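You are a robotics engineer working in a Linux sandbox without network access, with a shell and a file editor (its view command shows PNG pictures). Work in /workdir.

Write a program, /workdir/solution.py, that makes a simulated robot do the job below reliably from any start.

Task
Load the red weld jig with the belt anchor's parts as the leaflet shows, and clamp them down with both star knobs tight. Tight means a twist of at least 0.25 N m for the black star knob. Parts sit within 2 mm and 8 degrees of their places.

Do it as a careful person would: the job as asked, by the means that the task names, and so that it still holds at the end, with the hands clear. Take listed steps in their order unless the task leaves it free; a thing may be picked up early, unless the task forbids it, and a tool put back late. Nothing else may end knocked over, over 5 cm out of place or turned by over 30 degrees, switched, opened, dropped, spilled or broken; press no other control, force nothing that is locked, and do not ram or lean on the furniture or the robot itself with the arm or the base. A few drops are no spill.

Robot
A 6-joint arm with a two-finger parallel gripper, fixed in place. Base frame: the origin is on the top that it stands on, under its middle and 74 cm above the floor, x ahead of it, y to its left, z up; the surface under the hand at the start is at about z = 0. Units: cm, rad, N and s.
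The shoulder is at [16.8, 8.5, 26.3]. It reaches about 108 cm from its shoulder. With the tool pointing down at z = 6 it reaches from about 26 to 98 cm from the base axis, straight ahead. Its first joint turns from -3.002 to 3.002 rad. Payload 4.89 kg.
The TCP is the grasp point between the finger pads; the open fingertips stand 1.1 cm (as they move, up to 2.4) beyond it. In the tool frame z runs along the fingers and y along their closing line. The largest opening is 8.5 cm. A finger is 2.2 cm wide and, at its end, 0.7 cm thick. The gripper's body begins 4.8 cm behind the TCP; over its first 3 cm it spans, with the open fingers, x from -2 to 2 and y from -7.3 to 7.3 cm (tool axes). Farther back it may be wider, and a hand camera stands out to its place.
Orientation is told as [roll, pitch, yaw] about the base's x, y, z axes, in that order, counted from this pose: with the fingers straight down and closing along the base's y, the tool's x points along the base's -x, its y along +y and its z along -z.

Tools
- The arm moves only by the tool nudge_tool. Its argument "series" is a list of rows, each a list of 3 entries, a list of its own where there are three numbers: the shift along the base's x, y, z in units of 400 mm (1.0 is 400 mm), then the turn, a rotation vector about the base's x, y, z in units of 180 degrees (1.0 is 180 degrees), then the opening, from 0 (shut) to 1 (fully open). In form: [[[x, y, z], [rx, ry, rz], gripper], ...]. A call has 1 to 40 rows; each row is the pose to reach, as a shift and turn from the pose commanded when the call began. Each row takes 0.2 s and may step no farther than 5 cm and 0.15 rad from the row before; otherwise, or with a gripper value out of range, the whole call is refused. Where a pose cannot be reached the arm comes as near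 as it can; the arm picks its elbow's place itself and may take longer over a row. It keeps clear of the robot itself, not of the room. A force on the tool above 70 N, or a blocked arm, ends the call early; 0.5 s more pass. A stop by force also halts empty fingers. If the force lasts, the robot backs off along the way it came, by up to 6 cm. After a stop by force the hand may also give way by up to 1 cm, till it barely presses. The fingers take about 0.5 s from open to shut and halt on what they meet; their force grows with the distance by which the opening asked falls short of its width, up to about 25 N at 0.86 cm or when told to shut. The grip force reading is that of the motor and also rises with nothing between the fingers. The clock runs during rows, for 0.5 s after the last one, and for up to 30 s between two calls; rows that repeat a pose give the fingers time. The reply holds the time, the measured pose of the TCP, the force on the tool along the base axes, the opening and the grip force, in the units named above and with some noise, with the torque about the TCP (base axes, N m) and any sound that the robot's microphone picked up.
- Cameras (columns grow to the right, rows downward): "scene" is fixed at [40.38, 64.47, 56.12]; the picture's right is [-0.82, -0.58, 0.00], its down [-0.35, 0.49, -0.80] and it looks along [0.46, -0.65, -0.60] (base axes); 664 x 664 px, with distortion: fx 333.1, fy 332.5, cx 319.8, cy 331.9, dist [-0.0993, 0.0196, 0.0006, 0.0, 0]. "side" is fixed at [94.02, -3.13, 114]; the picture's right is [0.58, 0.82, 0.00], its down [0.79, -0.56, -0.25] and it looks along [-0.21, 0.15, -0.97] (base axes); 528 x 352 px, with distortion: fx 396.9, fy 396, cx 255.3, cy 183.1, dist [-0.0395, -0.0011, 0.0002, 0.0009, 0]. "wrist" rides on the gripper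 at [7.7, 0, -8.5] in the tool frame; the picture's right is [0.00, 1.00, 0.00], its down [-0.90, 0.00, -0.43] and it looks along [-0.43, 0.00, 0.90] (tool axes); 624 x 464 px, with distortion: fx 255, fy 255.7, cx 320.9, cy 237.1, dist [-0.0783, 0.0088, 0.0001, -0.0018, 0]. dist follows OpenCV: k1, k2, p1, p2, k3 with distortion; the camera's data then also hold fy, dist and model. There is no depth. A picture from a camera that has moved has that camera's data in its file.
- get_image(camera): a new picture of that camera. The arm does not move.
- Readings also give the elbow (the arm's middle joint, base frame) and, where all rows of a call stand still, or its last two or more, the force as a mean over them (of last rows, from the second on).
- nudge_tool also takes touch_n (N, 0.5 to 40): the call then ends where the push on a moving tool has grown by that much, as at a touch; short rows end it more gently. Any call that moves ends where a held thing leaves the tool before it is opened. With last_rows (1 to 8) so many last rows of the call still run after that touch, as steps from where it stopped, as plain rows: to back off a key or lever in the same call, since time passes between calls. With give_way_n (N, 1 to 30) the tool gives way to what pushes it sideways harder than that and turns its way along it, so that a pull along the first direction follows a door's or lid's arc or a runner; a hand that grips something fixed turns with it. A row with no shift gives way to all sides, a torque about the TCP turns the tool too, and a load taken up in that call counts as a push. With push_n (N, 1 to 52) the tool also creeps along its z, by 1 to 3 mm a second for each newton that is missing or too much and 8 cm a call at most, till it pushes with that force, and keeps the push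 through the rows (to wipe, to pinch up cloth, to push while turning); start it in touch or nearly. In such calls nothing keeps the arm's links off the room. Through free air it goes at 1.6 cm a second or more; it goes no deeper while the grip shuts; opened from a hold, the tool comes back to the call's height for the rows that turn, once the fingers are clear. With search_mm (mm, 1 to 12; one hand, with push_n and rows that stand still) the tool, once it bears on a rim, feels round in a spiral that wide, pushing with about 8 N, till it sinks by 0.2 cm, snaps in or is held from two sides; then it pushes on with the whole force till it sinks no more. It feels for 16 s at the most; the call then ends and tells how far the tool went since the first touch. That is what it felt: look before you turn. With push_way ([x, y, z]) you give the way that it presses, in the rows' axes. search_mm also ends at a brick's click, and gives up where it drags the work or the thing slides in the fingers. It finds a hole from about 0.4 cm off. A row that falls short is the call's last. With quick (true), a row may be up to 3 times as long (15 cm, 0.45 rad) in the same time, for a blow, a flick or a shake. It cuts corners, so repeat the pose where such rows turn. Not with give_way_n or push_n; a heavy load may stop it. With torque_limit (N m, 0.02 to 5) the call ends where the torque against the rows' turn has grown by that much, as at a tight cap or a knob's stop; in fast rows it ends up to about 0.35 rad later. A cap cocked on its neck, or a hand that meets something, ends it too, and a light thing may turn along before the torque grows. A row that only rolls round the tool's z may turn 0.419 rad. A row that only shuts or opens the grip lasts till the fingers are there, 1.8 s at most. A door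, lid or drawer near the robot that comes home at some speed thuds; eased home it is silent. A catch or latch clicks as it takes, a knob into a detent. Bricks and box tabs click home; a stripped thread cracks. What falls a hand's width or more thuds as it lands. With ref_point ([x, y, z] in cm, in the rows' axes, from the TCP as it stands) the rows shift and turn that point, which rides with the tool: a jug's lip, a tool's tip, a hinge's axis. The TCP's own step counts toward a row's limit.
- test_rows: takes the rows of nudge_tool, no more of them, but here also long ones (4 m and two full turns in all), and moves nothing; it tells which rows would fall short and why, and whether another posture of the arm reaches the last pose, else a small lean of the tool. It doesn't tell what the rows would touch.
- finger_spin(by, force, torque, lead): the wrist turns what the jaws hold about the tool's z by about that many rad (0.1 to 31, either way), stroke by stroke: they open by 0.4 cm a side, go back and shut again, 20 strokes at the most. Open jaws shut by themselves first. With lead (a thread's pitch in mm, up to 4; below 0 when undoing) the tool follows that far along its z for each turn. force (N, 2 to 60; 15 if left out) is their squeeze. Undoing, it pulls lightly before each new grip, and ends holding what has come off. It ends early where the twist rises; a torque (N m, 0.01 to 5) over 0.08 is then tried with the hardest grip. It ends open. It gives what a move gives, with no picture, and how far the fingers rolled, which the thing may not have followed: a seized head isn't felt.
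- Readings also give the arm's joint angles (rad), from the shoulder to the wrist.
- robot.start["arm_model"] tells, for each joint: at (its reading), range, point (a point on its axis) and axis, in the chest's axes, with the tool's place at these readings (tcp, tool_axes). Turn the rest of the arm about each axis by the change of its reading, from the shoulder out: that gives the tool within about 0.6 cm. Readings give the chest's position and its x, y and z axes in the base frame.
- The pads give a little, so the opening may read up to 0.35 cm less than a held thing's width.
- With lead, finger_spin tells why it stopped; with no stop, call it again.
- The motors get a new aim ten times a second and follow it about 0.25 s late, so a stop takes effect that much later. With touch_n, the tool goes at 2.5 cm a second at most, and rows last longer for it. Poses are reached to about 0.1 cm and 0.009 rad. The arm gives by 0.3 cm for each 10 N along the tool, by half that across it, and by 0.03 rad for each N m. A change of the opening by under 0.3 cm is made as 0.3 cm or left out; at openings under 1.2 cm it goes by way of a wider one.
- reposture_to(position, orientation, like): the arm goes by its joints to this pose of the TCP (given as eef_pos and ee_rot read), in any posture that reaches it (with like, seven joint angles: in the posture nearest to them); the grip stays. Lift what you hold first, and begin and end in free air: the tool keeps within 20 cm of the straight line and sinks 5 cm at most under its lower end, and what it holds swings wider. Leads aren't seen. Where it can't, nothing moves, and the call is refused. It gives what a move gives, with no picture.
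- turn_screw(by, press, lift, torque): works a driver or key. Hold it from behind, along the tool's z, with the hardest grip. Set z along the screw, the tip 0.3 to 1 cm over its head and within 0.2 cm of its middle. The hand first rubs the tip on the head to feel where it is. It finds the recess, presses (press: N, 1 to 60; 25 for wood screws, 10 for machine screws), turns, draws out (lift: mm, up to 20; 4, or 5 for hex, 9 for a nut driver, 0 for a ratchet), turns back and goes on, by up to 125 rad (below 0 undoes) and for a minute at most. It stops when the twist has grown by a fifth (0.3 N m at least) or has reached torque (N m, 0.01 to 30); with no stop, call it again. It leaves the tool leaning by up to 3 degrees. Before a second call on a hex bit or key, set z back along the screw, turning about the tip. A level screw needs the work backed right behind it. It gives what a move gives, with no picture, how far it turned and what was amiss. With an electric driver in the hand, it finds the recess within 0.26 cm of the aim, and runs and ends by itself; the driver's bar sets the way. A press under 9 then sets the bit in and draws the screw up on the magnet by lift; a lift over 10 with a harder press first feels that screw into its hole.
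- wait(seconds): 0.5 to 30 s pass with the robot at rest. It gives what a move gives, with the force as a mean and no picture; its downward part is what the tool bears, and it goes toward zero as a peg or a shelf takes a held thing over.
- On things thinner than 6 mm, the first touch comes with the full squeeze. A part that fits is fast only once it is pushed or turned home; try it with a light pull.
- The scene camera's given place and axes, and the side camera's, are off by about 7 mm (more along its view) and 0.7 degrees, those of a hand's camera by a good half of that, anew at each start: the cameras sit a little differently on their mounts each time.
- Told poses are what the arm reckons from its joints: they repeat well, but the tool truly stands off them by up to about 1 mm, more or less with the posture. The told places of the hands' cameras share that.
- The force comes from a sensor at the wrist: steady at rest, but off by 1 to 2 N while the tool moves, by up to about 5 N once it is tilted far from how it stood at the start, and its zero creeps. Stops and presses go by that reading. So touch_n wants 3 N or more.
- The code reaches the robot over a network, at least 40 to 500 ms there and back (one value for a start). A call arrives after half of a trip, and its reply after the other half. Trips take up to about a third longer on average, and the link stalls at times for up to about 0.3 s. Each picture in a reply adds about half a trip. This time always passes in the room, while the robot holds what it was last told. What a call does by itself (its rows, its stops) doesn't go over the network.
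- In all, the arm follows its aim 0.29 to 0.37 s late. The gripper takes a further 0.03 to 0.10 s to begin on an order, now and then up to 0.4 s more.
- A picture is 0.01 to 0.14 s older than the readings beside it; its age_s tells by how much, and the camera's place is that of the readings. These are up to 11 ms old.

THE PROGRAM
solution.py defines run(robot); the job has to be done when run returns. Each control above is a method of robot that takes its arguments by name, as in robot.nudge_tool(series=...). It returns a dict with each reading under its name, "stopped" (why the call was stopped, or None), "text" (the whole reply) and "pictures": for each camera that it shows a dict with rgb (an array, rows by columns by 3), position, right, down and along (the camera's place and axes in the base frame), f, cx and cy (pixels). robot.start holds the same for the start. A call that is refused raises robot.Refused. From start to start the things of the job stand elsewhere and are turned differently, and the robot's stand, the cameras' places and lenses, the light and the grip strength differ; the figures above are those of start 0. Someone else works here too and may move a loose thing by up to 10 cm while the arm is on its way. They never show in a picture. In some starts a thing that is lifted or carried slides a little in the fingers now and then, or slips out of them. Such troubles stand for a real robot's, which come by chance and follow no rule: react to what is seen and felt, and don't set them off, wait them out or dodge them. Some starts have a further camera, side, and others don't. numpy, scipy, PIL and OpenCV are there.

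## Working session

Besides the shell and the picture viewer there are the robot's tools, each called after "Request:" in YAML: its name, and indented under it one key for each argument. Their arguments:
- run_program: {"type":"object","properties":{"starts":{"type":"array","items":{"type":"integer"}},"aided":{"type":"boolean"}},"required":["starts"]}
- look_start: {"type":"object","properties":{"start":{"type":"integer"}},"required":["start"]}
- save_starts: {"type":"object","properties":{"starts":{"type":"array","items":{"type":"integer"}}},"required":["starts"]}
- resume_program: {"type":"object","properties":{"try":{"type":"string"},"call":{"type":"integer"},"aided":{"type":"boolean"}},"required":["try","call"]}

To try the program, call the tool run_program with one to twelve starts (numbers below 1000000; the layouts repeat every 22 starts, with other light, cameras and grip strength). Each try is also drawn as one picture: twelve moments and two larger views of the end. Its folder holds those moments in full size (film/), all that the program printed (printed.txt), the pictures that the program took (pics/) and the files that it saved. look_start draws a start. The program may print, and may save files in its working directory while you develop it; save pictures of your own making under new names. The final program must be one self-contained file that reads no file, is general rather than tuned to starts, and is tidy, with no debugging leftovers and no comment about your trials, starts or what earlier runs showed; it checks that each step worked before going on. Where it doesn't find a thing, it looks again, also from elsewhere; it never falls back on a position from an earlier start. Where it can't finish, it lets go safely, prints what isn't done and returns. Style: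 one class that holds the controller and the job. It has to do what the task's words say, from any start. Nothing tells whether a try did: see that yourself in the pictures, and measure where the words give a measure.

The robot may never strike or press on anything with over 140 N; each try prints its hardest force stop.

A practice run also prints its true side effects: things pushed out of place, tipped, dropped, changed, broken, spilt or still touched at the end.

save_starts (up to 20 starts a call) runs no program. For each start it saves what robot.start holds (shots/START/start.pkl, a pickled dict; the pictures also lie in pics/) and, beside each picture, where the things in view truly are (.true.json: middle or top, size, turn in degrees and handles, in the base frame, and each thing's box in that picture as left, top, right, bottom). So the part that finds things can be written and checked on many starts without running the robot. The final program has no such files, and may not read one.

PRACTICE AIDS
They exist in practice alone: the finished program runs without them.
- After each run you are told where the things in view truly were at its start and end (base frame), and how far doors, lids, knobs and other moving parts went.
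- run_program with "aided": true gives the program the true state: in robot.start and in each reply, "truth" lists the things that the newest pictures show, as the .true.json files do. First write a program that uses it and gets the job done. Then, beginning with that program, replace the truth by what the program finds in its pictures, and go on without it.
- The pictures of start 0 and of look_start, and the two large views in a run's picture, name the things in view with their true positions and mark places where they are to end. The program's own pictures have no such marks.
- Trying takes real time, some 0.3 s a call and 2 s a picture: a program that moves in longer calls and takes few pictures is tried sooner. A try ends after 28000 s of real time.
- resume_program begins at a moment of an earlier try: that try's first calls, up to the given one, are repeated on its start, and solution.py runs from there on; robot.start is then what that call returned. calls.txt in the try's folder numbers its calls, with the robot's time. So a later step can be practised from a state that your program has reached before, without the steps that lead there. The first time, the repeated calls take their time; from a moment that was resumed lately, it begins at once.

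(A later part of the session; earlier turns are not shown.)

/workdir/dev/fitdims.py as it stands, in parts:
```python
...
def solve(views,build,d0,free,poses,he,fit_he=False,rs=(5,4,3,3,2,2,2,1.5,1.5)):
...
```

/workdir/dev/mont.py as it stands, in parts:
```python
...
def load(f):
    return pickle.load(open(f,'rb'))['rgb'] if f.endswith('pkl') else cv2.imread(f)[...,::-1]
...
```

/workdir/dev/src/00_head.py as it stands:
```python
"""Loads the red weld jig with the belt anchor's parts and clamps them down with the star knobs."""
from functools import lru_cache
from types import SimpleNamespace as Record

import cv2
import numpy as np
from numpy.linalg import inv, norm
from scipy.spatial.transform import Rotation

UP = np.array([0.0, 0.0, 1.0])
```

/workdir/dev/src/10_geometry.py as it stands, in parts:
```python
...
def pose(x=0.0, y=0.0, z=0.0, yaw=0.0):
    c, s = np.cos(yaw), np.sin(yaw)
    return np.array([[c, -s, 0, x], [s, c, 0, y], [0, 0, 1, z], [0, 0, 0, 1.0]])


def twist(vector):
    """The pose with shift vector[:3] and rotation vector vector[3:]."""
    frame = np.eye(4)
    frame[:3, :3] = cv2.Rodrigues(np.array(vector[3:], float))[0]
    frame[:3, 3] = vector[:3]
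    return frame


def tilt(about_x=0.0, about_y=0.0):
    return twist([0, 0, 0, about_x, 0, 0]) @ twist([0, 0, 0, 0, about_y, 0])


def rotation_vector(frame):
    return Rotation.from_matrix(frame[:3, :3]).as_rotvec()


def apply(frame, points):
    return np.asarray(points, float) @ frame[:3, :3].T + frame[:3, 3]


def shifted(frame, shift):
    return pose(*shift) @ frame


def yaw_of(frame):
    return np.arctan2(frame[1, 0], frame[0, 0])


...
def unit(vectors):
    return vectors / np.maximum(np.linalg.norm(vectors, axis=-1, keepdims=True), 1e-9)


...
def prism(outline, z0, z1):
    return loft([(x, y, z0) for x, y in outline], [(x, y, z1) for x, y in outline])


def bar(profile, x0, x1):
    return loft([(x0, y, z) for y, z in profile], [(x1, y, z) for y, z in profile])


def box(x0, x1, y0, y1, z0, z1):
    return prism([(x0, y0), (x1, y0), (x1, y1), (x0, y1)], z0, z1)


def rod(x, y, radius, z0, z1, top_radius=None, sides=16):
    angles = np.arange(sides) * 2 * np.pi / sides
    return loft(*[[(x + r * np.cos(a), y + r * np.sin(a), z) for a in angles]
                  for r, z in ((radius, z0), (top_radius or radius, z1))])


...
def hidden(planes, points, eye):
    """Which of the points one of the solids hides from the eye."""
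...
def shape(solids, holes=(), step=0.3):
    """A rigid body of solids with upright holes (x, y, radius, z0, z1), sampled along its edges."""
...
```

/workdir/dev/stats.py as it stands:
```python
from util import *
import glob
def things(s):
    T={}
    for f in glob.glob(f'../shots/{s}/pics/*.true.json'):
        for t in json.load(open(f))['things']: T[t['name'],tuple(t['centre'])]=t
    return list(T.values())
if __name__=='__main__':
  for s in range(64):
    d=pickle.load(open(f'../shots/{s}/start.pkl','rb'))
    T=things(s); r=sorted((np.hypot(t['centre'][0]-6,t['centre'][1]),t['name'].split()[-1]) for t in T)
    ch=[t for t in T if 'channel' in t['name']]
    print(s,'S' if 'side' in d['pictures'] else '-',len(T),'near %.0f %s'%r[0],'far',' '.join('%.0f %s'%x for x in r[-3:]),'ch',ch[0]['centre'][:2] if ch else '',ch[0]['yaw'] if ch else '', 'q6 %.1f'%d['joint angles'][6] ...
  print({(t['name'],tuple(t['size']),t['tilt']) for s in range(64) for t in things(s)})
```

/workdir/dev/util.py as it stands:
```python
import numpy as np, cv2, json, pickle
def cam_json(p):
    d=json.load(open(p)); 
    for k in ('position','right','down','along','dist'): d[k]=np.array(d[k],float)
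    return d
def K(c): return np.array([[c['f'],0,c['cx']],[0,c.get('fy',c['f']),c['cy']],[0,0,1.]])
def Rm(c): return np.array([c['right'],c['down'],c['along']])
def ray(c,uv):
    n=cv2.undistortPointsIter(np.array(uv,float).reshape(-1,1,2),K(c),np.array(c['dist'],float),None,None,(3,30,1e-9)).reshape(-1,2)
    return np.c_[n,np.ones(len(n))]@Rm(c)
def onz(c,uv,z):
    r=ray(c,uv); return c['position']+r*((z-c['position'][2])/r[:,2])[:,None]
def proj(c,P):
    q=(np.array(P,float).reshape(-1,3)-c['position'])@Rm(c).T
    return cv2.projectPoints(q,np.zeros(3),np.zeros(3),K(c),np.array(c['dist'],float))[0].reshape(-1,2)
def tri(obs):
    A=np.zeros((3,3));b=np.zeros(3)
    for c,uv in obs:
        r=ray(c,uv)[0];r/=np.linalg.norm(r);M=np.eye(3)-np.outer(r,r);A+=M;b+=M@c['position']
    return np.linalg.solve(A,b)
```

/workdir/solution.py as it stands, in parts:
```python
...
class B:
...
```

View /workdir/v/a.png

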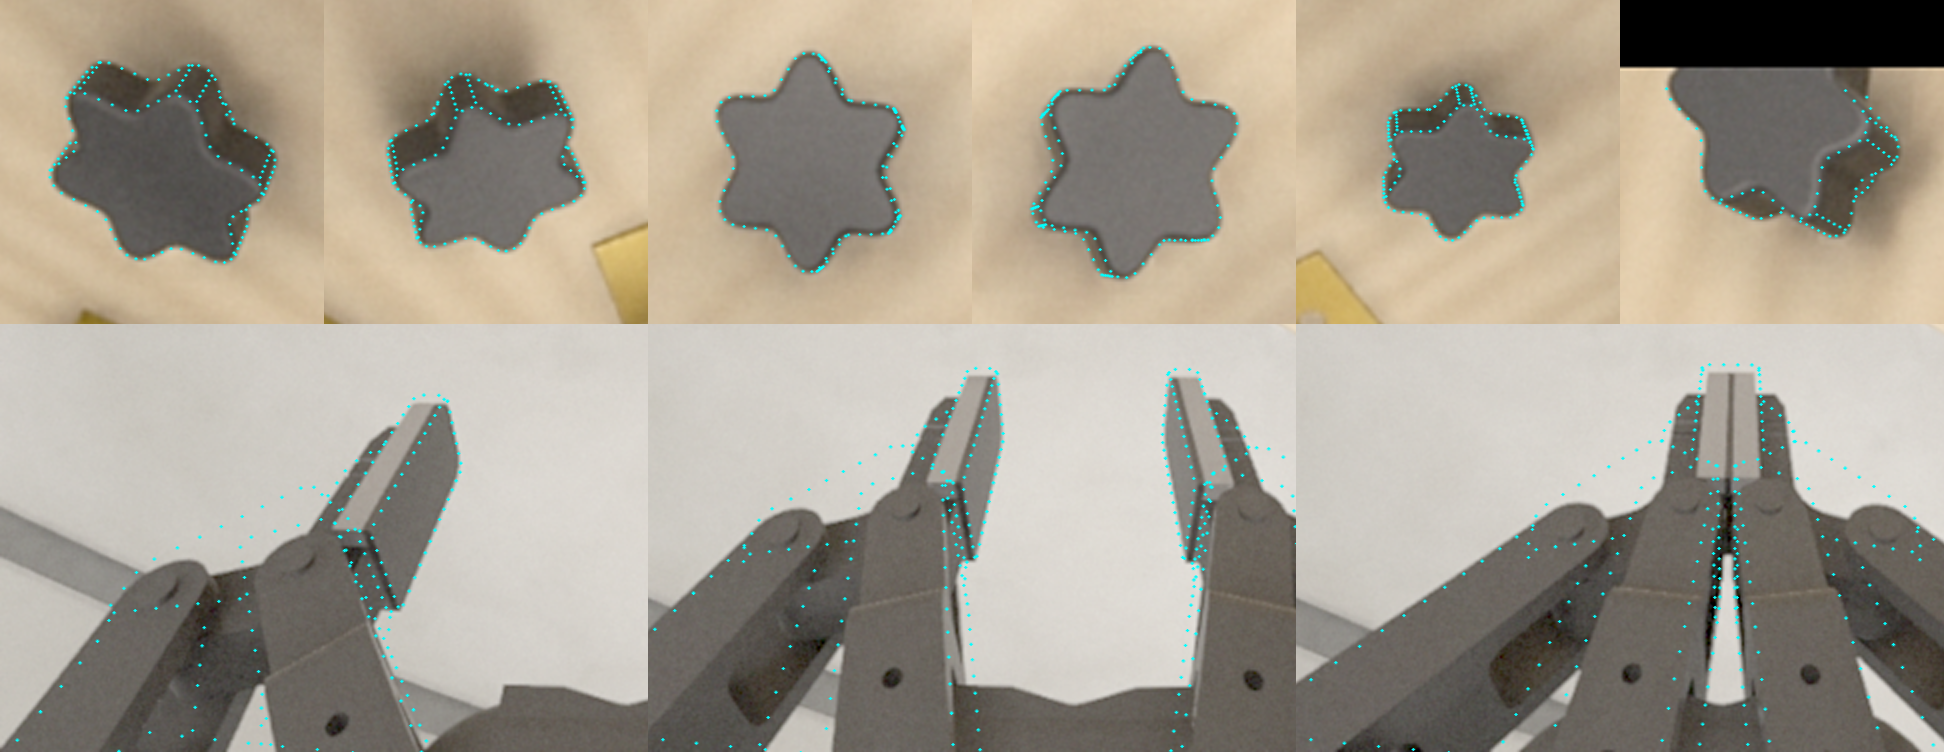

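View /workdir/v/b.png

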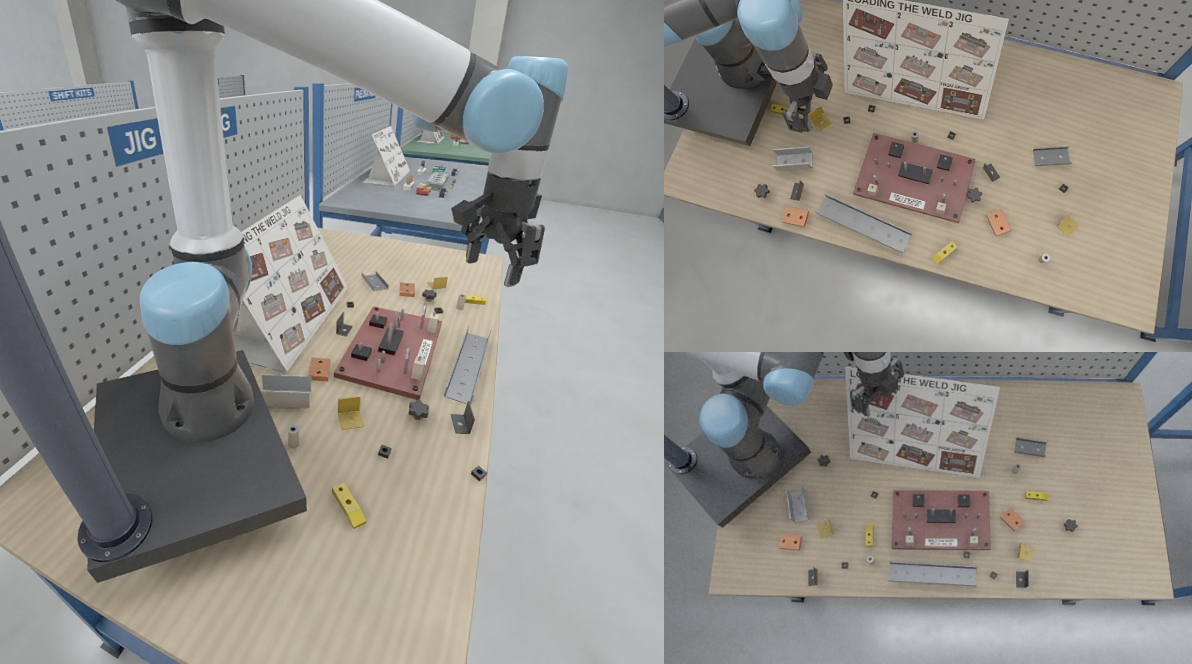

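```bash
cd /workdir/dev; python3 -c "
from util import *
from stats import things
c=cam_json('../shots/1/pics/000_scene.json');s=cam_json('../shots/18/pics/000_side.json');s7=cam_json('../shots/7/pics/000_side.json')
for z in (9,10):
  print(z,onz(c,[(305,497),(87,571),(98,381)],z).round(1).tolist(),onz(s,[(87,143)],z).round(1),onz(s7,[(60,171),(146,99)],z).round(1).tolist())
print(tri([(c,(305,497)),(s,(87,143)),(s7,(60,171))]),tri([(c,(305,512)),(s,(88,146))]))
print('peg bottom',onz(s7,[(200,29),(470,30)],0).round(1).tolist(),'front',onz(s7,[(47,242),(508,246)],0).round(1).tolist(),'leaf',onz(s7,[(186,108),(315,125)],0).round(1).tolist())
for k in range(22):
  print(k,[(t['name'].split()[-1],t['centre'][:2],t['yaw']) for t in things(k) if np.hypot(t['centre'][0]-6,t['centre'][1])<22],[(t['name'].split()[-1],int(np.hypot(t['centre'][0]-6,t['centre'][1])),int((t['yaw']-np.degrees(np.arctan2(t['centre'][1],t['centre'][0]-6))+90)%180-90)) for t in things(k) if np.hypot(t['centre'][0]-6,t['centre'][1])>91 and t['name'].split()[-1] in ('plate','doubler','clamp')])
"
```

```text
9 [[15.0, -20.7, 9.0], [-12.0, -20.8, 9.0], [-11.9, 15.0, 9.0]] [[ 18.  -21.3   9. ]] [[16.6, -19.8, 9.0], [16.7, 12.4, 9.0]]
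10 [[14.8, -21.3, 10.0], [-11.7, -21.4, 10.0], [-11.5, 13.6, 10.0]] [[ 18.5 -21.6  10. ]] [[17.2, -19.6, 10.0], [17.3, 12.3, 10.0]]
[ 15.82454448 -20.05511968   6.73310815] [ 15.45956834 -20.06300625   3.42265135]
peg bottom [[4.3, 43.6, 0.0], [68.7, 110.4, 0.0]] front [[26.4, -37.6, 0.0], [122.6, 59.8, 0.0]] leaf [[23.1, 20.8, 0.0], [56.0, 46.2, 0.0]]
0 [] []
1 [('doubler', [21.4, 7.0], -25.0), ('tube', [19.0, -4.5], -116.0)] []
2 [] []
3 [] []
4 [] [('doubler', 104, -60)]
5 [] [('clamp', 104, -42)]
6 [] []
7 [('doubler', [23.0, -0.9], 148.0)] []
8 [] [('clamp', 102, 13)]
9 [('block', [20.9, -16.0], -132.0)] []
10 [('bracket', [24.0, -8.9], 176.0)] []
11 [('nut', [23.2, -2.8], 50.0)] []
12 [] [('plate', 100, -68)]
13 [('bulkhead', [20.6, -7.7], 34.0)] [('doubler', 92, -19)]
14 [('plate', [25.9, -1.6], -172.0)] [('clamp', 91, -62)]
15 [] []
16 [('doubler', [22.1, -7.2], -55.0), ('bracket', [18.7, 13.9], -121.0)] []
17 [] [('clamp', 93, 70)]
18 [('clamp', [17.0, -6.7], -88.0)] []
19 [] []
20 [('tube', [25.0, -3.2], -116.0)] []
21 [] []
```

```bash
cd /workdir/dev; cat > src/20_models.py <<'E'
# ----------------------------------------------------------------------------------------------
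# The jig, the parts and the leaflet's plan (the jig's x runs along the channel, y to the back)
# ----------------------------------------------------------------------------------------------

SHEET = 0.25
BORE = 0.5
SIDES = (-1, 1)


def pin(x, y, z0, z1, radius=0.45):
    return [rod(x, y, radius, z0, z1 - 0.65), rod(x, y, radius, z1 - 0.65, z1, 0.16)]


def jig_shape():
    solids = [box(-15, 15, -10, 8.8, 0, 1.6), box(-4.4, 4.4, -2, 2, 1.6, 3),
              box(-4.8, 4.8, -9.1, -6.9, 1.6, 1.63)]
    for s in SIDES:
        solids += [box(s * 5.2, s * 8.8, 3.2, 7, 1.6, 3), box(s * 8.3, s * 10.5, -9.1, -7.1, 1.6, 5.8),
                   *pin(s * 2.6, 0, 3, 9), *pin(s * 7.6, 0, 1.6, 4.7), *pin(s * 11.2, 0, 1.6, 5.05),
                   *pin(s * 7, 5.4, 3, 5.05), rod(s * 9.4, -5.5, 0.39, 1.6, 8.15),
                   rod(s * 9.4, -8, 0.28, 5.8, 7.2),
                   rod(s * 13.6, -8.6, 0.61, 1.6, 1.75), rod(s * 13.6, 7.4, 0.61, 1.6, 1.75)]
    return shape(solids, step=0.5)


def channel_shape(length, width, height, holes):
    x, y = length / 2, width / 2
    walls = [box(-x, x, s * y, s * (y - SHEET), SHEET, height) for s in SIDES]
    return shape([box(-x, x, -y, y, 0, SHEET), *walls],
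                 [(s * at, 0, BORE, 0, SHEET) for at in holes for s in SIDES])


def angle_shape(width, back, front):
    x = width / 2
    return shape([box(-x, x, back, front, 0, SHEET), box(-x, x, back, back + SHEET, SHEET, 4)],
                 [(0, 0, BORE, 0, SHEET)])


def knob_shape():
    lobe = [(0, 0, 0), (1.26, -0.73, 0), (2.03, -0.19, 0), (2.03, 0.19, 0), (1.26, 0.73, 0)]
    lobes = [prism(apply(pose(yaw=k * np.pi / 3), lobe)[:, :2], 1.3, 2.5) for k in range(6)]
    return shape([rod(0, 0, 0.9, 0, 1.3), *lobes])


JIG = jig_shape()
SHAPES = {
    "block": shape([box(-3.1, 3.1, -2.2, 2.2, 0, 1.4)], [(s * 1.8, 0, 0.47, 0, 1.4) for s in SIDES]),
    "channel": channel_shape(26, 5.6, 2.78, (2.6, 7.6, 11.2)),
    "bracket": angle_shape(4.4, -2.55, 1.8),
    "doubler": channel_shape(10, 5, 4.25, (2.6,)),
    "bulkhead": angle_shape(4.9, -1.4, 1.4),
    "tube": shape([rod(0, 0, 1, 0, 4)], [(0, 0, 0.46, 0, 4)]),
    "nut": shape([box(-0.93, 0.93, -0.93, 0.93, 0, 0.9)], [(0, 0, 0.47, 0, 0.9)], step=0.2),
    "plate": channel_shape(10, 5, 1.45, (2.6,)),
    "strap": shape([bar([(-3.5, 0), (3.6, 0), (3.6, 0.55), (1.7, 1.38), (-3.5, 1.38)], -1.1, 1.1)],
                   [(0, 0, 0.43, 0, 1.38), (0, -2.5, 0.32, 0, 1.38)]),
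    "knob": knob_shape(),
}
E
cat > src/30_arm.py <<'E'
# ----------------------------------------------------------------------------------------------
# The arm and the hand
# ----------------------------------------------------------------------------------------------

SHOULDER = np.array([6.0, 0.0, 26.3])
UPPER_ARM, FOREARM, WRIST_LINK, WRIST_OFFSET, HAND_LENGTH = 42.5, 39.2, 9.97, 13.4, 24.2
JOINT_LOW = np.array([-2.9, -1.6, 0.2, -1.1, 0.45, -2.98])
JOINT_HIGH = np.array([2.9, 1.9, 2.78, 4.7, 2.7, 2.98])
POINT_DOWN = np.diag([-1.0, 1.0, -1.0, 1.0])
FULL_GAP = 8.5


def arm_axes(turn):
    return np.array([np.cos(turn), np.sin(turn), 0]), np.array([-np.sin(turn), np.cos(turn), 0])


def arm_chain(joints):
    """The elbow, the forearm's end and the wrist's centre (in the arm's plane), and the tool."""
    out, left = arm_axes(joints[0])
    slope = joints[1] + joints[2]
    droop = slope - joints[3]
    link = np.cos(droop) * out - np.sin(droop) * UP
    elbow = SHOULDER + UPPER_ARM * (np.sin(joints[1]) * out + np.cos(joints[1]) * UP)
    end = elbow + FOREARM * (np.sin(slope) * out + np.cos(slope) * UP)
    wrist = end + WRIST_OFFSET * left + WRIST_LINK * link
    z = np.cos(joints[4]) * left - np.sin(joints[4]) * (np.cos(droop) * UP + np.sin(droop) * out)
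    x = -link * np.cos(joints[5]) - np.cross(z, link) * np.sin(joints[5])
    tool = np.eye(4)
    tool[:3] = np.column_stack([x, np.cross(z, x), z, wrist + HAND_LENGTH * z])
    return elbow, end, wrist, tool


def joints_for(tool, limited=True):
    """The joint angles for a pose of the tool, or None if it is out of reach."""
    x, z = tool[:3, 0], tool[:3, 2]
    wrist = tool[:3, 3] - HAND_LENGTH * z - SHOULDER
    radius = np.hypot(wrist[0], wrist[1])
    if limited and radius < WRIST_OFFSET + 4:
        return None
    turn = np.arctan2(wrist[1], wrist[0]) - np.arcsin(min(WRIST_OFFSET / radius, 1))
    out, left = arm_axes(turn)
    droop = np.arctan2(-z @ out, -z[2])
    link = np.cos(droop) * out - np.sin(droop) * UP
    ahead, height = (wrist - WRIST_LINK * link) @ out, wrist[2] - WRIST_LINK * link[2]
    bend = (ahead ** 2 + height ** 2 - UPPER_ARM ** 2 - FOREARM ** 2) / (2 * UPPER_ARM * FOREARM)
    elbow = np.arccos(np.clip(bend, -1, 1))
    lift = np.arctan2(ahead, height) - np.arctan2(FOREARM * np.sin(elbow),
                                                  UPPER_ARM + FOREARM * np.cos(elbow))
    joints = np.array([turn, lift, elbow, lift + elbow - droop, np.arccos(np.clip(z @ left, -1, 1)),
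                       np.arctan2(link @ tool[:3, 1], -link @ x)])
    if limited and not ((joints > JOINT_LOW) & (joints < JOINT_HIGH)).all():
        return None
    return joints


def arm_spheres(joints):
    """Centres and radii of spheres that cover the arm from the shoulder to the flange."""
    elbow, end, wrist, tool = arm_chain(joints)
    left, z = arm_axes(joints[0])[1], tool[:3, 2]
    corner = end + WRIST_OFFSET * left
    links = [(SHOULDER + 13.8 * left, elbow + 13.8 * left, 5.6, 12), (elbow + 15 * left, elbow, 6.0, 4),
             (elbow, end, 4.4, 12), (end - left, corner, 4.2, 5),
             (corner + 0.25 * (corner - wrist), wrist, 4.2, 4), (wrist - 2.5 * z, wrist + 13 * z, 4.2, 6)]
    return (np.vstack([np.linspace(a, b, count) for a, b, _, count in links]),
            np.concatenate([np.full(count, radius) for _, _, radius, count in links]))


def fingertip(gap):
    """How far the fingertips stand beyond the TCP at this opening."""
    return np.sqrt(5.75 ** 2 - (gap / 2 - 0.55) ** 2) - 3.35


@lru_cache(maxsize=None)
def hand_shape(gap):
    """The gripper and its camera in the tool's frame; the first two solids are the pads."""
    y, tip = gap / 2, fingertip(gap)
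    swing = 0.8 * (1 - gap / FULL_GAP) - 0.13
    knuckle_y, knuckle_z = 3.06 + 3.18 * np.cos(swing), -8.35 + 3.18 * np.sin(swing)
    links = [
        (1.1, [(y, tip), (y + 0.7, tip), (y + 0.7, tip - 3.75), (y, tip - 3.75)]),
        (0.75, [(y + 0.7, tip - 0.6), (y + 1.3, tip - 1.3), (y + 1.45, tip - 3.9), (y + 0.7, tip - 3.9)]),
        (1.35, [(y + 0.2, tip - 3.8), (y + 1.5, tip - 3.8), (y + 3.1, tip - 4.6), (y + 3.1, tip - 5.6),
                (y + 0.2, tip - 5.0)]),
        (1.95, [(y + 0.15, tip - 4.3), (y + 1.35, tip - 4.3), (2.2, -8), (0.6, -7.5)]),
        (1.35, [(y + 2, tip - 4.7), (y + 3.1, tip - 4.7), (knuckle_y + 0.8, knuckle_z),
                (knuckle_y, knuckle_z - 0.8), (3, -9)])]
    solids = [bar([(s * a, b) for a, b in profile], -half, half) for half, profile in links for s in SIDES]
    solids += [box(-3.4, 3.4, -4, 4, -14, -6.4), box(3.4, 10, -2.4, 2.4, -12.5, -7)]
    return shape(solids, step=0.6)
E
cat > src/40_vision.py <<'E'
# ----------------------------------------------------------------------------------------------
# Pictures
# ----------------------------------------------------------------------------------------------

def camera_pose(picture):
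    frame = np.eye(4)
    axes = np.array([picture["right"], picture["down"], picture["along"]], float).T
    frame[:3, :3] = Rotation.from_matrix(axes).as_matrix()
    frame[:3, 3] = picture["position"]
    return frame


def make_view(picture, tool, mount, gap):
    """A hand-camera picture without its distortion, with the pixels that the hand leaves free."""
    rgb = np.asarray(picture["rgb"])
    size = (int(rgb.shape[1] * 1.14), int(rgb.shape[0] * 1.1))
    focal, centre = float(picture["f"]), np.array(size) / 2
    lens = np.array([[focal, 0, picture["cx"]], [0, picture.get("fy", focal), picture["cy"]], [0, 0, 1]])
    ideal = np.array([[focal, 0, centre[0]], [0, focal, centre[1]], [0, 0, 1]])
    u, v = cv2.initUndistortRectifyMap(lens, np.array(picture.get("dist", np.zeros(5)), float), None,
                                       ideal, size, cv2.CV_32FC1)
    image = cv2.remap(rgb, u, v, cv2.INTER_CUBIC, borderMode=cv2.BORDER_REPLICATE).astype(np.float32)
    framed = (u > 2) & (v > 2) & (u < rgb.shape[1] - 3) & (v < rgb.shape[0] - 3)
    view = Record(tool=tool, camera=tool @ mount, focal=focal, centre=centre, framed=framed, gap=gap,
                  hand=hand_shape(round(max(gap, 0.0), 1)))
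    fingers = outline(view, view.hand.solids[:-1], inv(mount))
    view.free = framed & (cv2.dilate(fingers, np.ones((15, 15), np.uint8)) == 0)
    level = np.median(image[view.free])
    view.tones = cv2.GaussianBlur(np.sqrt((image + 2) / (level + 2)), (0, 0), 0.6)
    red, green, blue = cv2.split(np.log(cv2.GaussianBlur(image, (0, 0), 0.9) + 6))
    view.colours = np.dstack([green, red - green, blue - green])
    return view


def project(view, points):
    """Pixels of points that are given in the camera's frame."""
    return points[..., :2] / np.maximum(points[..., 2:], 0.5) * view.focal + view.centre


def pixels(view, points):
    return project(view, apply(inv(view.camera), points))


def on_plane(view, uv, height):
    """Where the rays through these pixels meet the level plane at this height."""
    uv = np.asarray(uv, float)
    rays = np.concatenate([(uv - view.centre) / view.focal, np.ones_like(uv[..., :1])], -1)
    rays = rays @ view.camera[:3, :3].T
    eye = view.camera[:3, 3]
    return eye + rays * (height - eye[2]) / np.minimum(rays[..., 2:], -1e-3)


def sample(image, uv):
    """The image's nearest values at these pixels, zero outside it."""
    u, v = np.rint(uv[..., 0]).astype(int), np.rint(uv[..., 1]).astype(int)
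    inside = (u >= 0) & (v >= 0) & (u < image.shape[1]) & (v < image.shape[0])
    values = image[v * inside, u * inside]
    values[~inside] = 0
    return values


def fill(canvas, uv, value):
    hull = cv2.convexHull(np.rint(np.clip(uv, -4000, 4000) * 16).astype(np.int32))
    cv2.fillConvexPoly(canvas, hull, value, cv2.LINE_8, 4)


def outline(view, solids, relative):
    """The mask of solids whose pose in the camera's frame is given."""
    mask = np.zeros(view.framed.shape, np.uint8)
    for solid in solids:
        corners = apply(relative, solid.corners)
        ends = np.array([corners[list(edge[:2])] for edge in solid.edges])
        cut = ends[(ends[:, 0, 2] > 1) != (ends[:, 1, 2] > 1)]
        share = (1 - cut[:, :1, 2]) / (cut[:, 1:, 2] - cut[:, :1, 2])
        points = np.vstack([corners[corners[:, 2] > 1], cut[:, 0] + share * (cut[:, 1] - cut[:, 0])])
        if len(points) > 2:
            fill(mask, project(view, points), 1)
    return mask


def visible_edges(view, body, relative, covers=()):
    """The body's edge samples that show in the view, and their weights (contours count most).

    relative is the body's pose in the camera's frame; covers are other things, as (shape, pose).
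    """
    eye = inv(relative)[:3, 3]
    sight = eye - body.points
    one, two = (sight * body.one).sum(1) > 0, (sight * body.two).sum(1) > 0
    points = apply(relative, body.points)
    shown = ((one != two) | (one & two & body.sharp)) & (points[:, 2] > 3)
    index = np.nonzero(shown & sample(view.framed, project(view, points)))[0]
    place = view.camera @ relative
    blockers = [(body.planes, np.eye(4)), (view.hand.planes[:-1] - [0, 0, 0, 0.06], inv(view.tool) @ place)]
    blockers += [(cover.planes, inv(at) @ place) for cover, at in covers]
    for planes, frame in blockers:
        if len(index):
            index = index[~hidden(planes, apply(frame, body.lifted[index]), apply(frame, eye))]
    return index, np.where(one != two, 1.0, 0.6)[index]


def match_edges(view, body, relative, index, reach):
    """Seeks the picture's edge beside each sample: its pixel, normal, offset and strength."""
    uv = project(view, apply(relative, body.points[index]))
    along = unit(project(view, apply(relative, body.points[index] + 0.05 * body.tangents[index])) - uv)
    normal = along[:, ::-1] * [-1, 1]
    steps = np.arange(-reach - 1, reach + 1.01, 0.5)
    line = uv[:, None] + steps[:, None] * normal[:, None]
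    profile = sum(cv2.remap(view.tones, (line + k * along[:, None]).astype(np.float32), None,
                            cv2.INTER_LINEAR) for k in (-1, 0, 1)) / 3
    slope = norm(profile[:, 2:] - profile[:, :-2], axis=2)
    before, here, after = slope[:, :-2], slope[:, 1:-1], slope[:, 2:]
    steps = steps[2:-2]
    merit = ((here > before) & (here >= after)) * np.minimum(here, 0.25) * np.exp(-(steps / reach) ** 2)
    best = np.arange(len(index)), merit.argmax(1)
    curve = np.minimum(before[best] - 2 * here[best] + after[best], -1e-6)
    offset = steps[best[1]] + 0.25 * (before[best] - after[best]) / curve
    offset = np.where(merit[best] > 0, offset, reach)
    strength = np.minimum(here[best] / 0.06, 1) ** 2 * (merit[best] > 0)
    return uv + offset[:, None] * normal, normal, offset, strength


def fit_edges(views, body, relatives, spread, reaches, covers=()):
    """Fits a body's edges to the views.

    relatives(x) gives the body's pose in each view's camera frame, and x starts at zero with the
    given spread. Returns x and the share of the visible edges that the pictures bear out.
    """
    x, prior = np.zeros(len(spread)), np.diag(2 / np.array(spread, float) ** 2)
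    support = 0.0
    for turn, reach in enumerate(reaches):
        frames = relatives(x)
        nudged = [relatives(x + 1e-4 * axis) for axis in np.eye(len(x))]
        if turn % 3 == 0:
            shown = [visible_edges(view, body, frame, covers) for view, frame in zip(views, frames)]
        rows = []
        for k, (view, (index, weight)) in enumerate(zip(views, shown)):
            if len(index) > 5:
                found, normal, offset, strength = match_edges(view, body, frames[k], index, reach)
                misses = [((project(view, apply(each[k], body.points[index])) - found) * normal).sum(1)
                          for each in nudged]
                rows.append(np.column_stack([offset, strength, weight, (misses + offset).T / 1e-4]))
        if not rows:
            return x, 0.0
        rows = np.vstack(rows)
        (offset, strength, weight), slopes = rows[:, :3].T, rows[:, 3:]
        step = np.zeros(len(x))
        for scale in (0.8, 0.5, 0.35, 0.35):
            trust = strength * weight / (1 + ((slopes @ step - offset) / (scale * reach)) ** 2) ** 2
            step = np.linalg.solve(slopes.T @ (trust[:, None] * slopes) + prior,
                                   slopes.T @ (trust * offset) - prior @ x)
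        x = x + step
        support = np.average(strength * np.exp(-((slopes @ step - offset) / 1.1) ** 2), weights=weight)
    return x, support


def fit_resting(views, body, place, reaches=(4, 3, 2, 2, 1.5, 1.5), covers=(), spread=(1, 1, 0.3)):
    """Refines the place of a body that can only slide and turn on a level top."""
    def moved(x):
        return pose(*place[:3, 3]) @ pose(x[0], x[1], 0, x[2]) @ pose(*-place[:3, 3]) @ place

    cameras = [inv(view.camera) for view in views]
    x, support = fit_edges(views, body, lambda x: [camera @ moved(x) for camera in cameras],
                           spread, reaches, covers)
    return moved(x), support


def wood_tint(view):
    """The bench top's two colour ratios: the commonest yellowish ones within the arm's reach."""
    rows, columns = np.nonzero(view.free[::3, ::3])
    places = on_plane(view, np.column_stack([columns, rows]) * 3, 0)
    tints = view.colours[rows * 3, columns * 3, 1:][norm(places[:, :2] - SHOULDER[:2], axis=1) < 100]
    warmth = tints[:, 0] - tints[:, 1]
    return np.median(tints[warmth > 0.8 * np.percentile(warmth, 85)], axis=0)


def find_jig(view, tint):
    """The jig's place from its red plate, or None."""
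    redness = (view.colours[..., 1:] - tint).sum(2)
    red = ((redness > 0.22) & (view.colours[..., 2] - tint[1] > 0.08) & view.free).astype(np.uint8)
    red = cv2.morphologyEx(red, cv2.MORPH_OPEN, np.ones((3, 3), np.uint8))
    found = []
    for contour in cv2.findContours(red, cv2.RETR_EXTERNAL, cv2.CHAIN_APPROX_NONE)[0]:
        if len(contour) < 60:
            continue
        rim = on_plane(view, contour[:, 0], 1.3)[:, :2].astype(np.float32)
        middle, (a, b), angle = cv2.minAreaRect(rim)
        if abs(max(a, b) - 30) < 4 and abs(min(a, b) - 18.8) < 4:
            for turn in (0, np.pi):
                guess = pose(*middle, 0, np.radians(angle + 90 * (b > a)) + turn) @ pose(0, 0.6)
                found.append(fit_resting([view], JIG, guess, (6, 5, 4, 3, 2, 2, 1.5), spread=(3, 3, 0.3)))
    place, support = max(found, key=lambda each: each[1], default=(None, 0))
    return place if support > 0.35 else None


def calibrate(views, mount, jig):
    """Fits the camera's place on the hand, together with the jig's, to views from all sides."""
    def relatives(x):
        return [inv(view.tool @ mount @ twist(x[:6])) @ jig @ pose(x[6], x[7], 0, x[8]) for view in views]

    x, support = fit_edges(views, JIG, relatives, [0.4] * 3 + [0.01] * 3 + [2, 2, 0.1],
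                           (12, 9, 7, 5, 4, 3, 2, 2, 1.5, 1.5))
    return mount @ twist(x[:6]), jig @ pose(x[6], x[7], 0, x[8]), support
E
cat > collect.py <<'E'
import pickle
class Col:
    def __init__(s,robot):
        s.robot=robot; s.r=robot.start; s.n=0
        s.told=inv(s.tool())@camera_pose(s.r['pictures']['wrist']); s.mount=s.told
    def tool(s):
        T=pose(*s.r['eef_pos']); T[:3,:3]=Rotation.from_euler('xyz',s.r['ee_rot']).as_matrix(); return T@POINT_DOWN
    def go(s,T):
        q0,q1=joints_for(s.tool(),False),joints_for(T)
        for n in range(1,200):
            P=[arm_chain(q0+(q1-q0)*k/n)[3] for k in range(n+1)]
            if all(norm(a[:3,3]-b[:3,3])<4.6 and norm(rotation_vector(a@inv(b)))<.14 for a,b in zip(P,P[1:])): break
        P=P[1:]+[P[-1]]; B=s.tool()
        while P:
            C,P=P[:40],P[40:]
            s.r=s.robot.nudge_tool(series=[[((a-B)[:3,3]/40).tolist(),(rotation_vector(a@inv(B))/np.pi).tolist(),1.0] for a in C]); B=C[-1]
            if s.r['stopped'] or norm((s.tool()-B)[:3,3])>.4: print('SHORT',s.r['stopped'],B[:3,3],s.r['text']); return
    def look(s,name):
        p=s.robot.get_image(camera='wrist')['pictures']['wrist']; tool=camera_pose(p)@inv(s.told)
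        pickle.dump(dict(p=dict(p),tool=tool,gap=s.r['finger_gap'],told=s.told),open(f'{s.n:02d}{name}.pkl','wb')); s.n+=1
        return make_view(p,tool,s.mount,s.r['finger_gap'])
    def over(s,target,d,yaws,leans=(0,),aim=(0,-.2)):
        q0=joints_for(s.tool(),False);best=None
        for yaw in yaws:
            for lean in leans:
                R=pose(yaw=yaw)@tilt(0,lean)@POINT_DOWN; C=R@s.mount; ray=C[:3,:3]@unit(np.array([*aim,1]))
                T=shifted(R,np.array(target)-d*ray-C[:3,3]); q=joints_for(T)
                if q is not None:
                    c=abs(q-q0).sum()*.1+abs(lean-leans[0])*3
                    if best is None or c<best[0]: best=c,T
        if best is None: print('no view',target); return False
        s.go(best[1]); return True
def run(robot):
    c=Col(robot); T=c.tool(); c.go(shifted(T,[0,0,55-T[2,3]]))
    c.go(pose(60,-8,56)@tilt(0,.3)@POINT_DOWN); v=c.look('high'); tint=wood_tint(v); jig=find_jig(v,tint); print(tint,jig is not None)
    if jig is None: return
    V=[]; y=yaw_of(jig)
    ks=sorted(range(4),key=lambda k:-joints_for(pose(*jig[:2,3],18,y+k*np.pi/2)@POINT_DOWN,False)[5])
    for k in ks:
        c.over(apply(jig,[0,-1,2]),27,[y+k*np.pi/2+e for e in (0,.2,-.2)][:1] ,aim=(0,-.25)) or c.over(apply(jig,[0,-1,2]),27,[y+k*np.pi/2+e for e in (.35,-.35)],aim=(0,-.25))
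        V.append(c.look('cal'))
    c.mount,jig,sup=calibrate(V,c.mount,jig); print('cal',(inv(c.told)@c.mount)[:3,3].round(2),rotation_vector(inv(c.told)@c.mount).round(4),jig[:2,3].round(2),round(sup,2))
    pickle.dump(dict(mount=c.mount,jig=jig,tint=tint),open('cal.pkl','wb'))
    for x,yy in ((-36,8),(-30,-10),(0,-10),(30,-10),(36,8),(0,8)):
        t=apply(jig,[x,yy,0]); out=np.arctan2(t[1],t[0]-6)
        c.over(t,38,y+np.arange(8)*np.pi/4+.1,(.15,0,-.2,.4,-.4)) and c.look('sur')
    for x,yy in ((-25,-2),(25,-2)):
        c.over(apply(jig,[x,yy,0]),24,y+np.arange(8)*np.pi/4+.1,(0,.2,-.2,.4,-.4)) and c.look('near')
E
cat src/00_head.py src/10_geometry.py src/20_models.py src/30_arm.py src/40_vision.py collect.py > ../solution.py; cd ..; python3 -c "
from solution import *
import pickle,time
T=pose(50,10,20,1)@tilt(.2,.3)@POINT_DOWN; print(abs(arm_chain(joints_for(T))[3]-T).max())
p=pickle.load(open('runs/007_start22/j08.pkl','rb')); T=pose(*p['eef'][0]);T[:3,:3]=p['eef'][1]
t=time.time();v=make_view(p,T,inv(T)@camera_pose(p),8.5); tint=wood_tint(v); print(tint,find_jig(v,tint),time.time()-t)
"
```

```text
1.0658141036401503e-14
[ 0.16961384 -0.2671051 ] [[ 0.70975459 -0.70444902  0.         63.86819514]
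 [ 0.70444902  0.70975459  0.         21.13793969]
 [ 0.          0.          1.          0.        ]
 [ 0.          0.          0.          1.        ]] 0.12869811058044434
```

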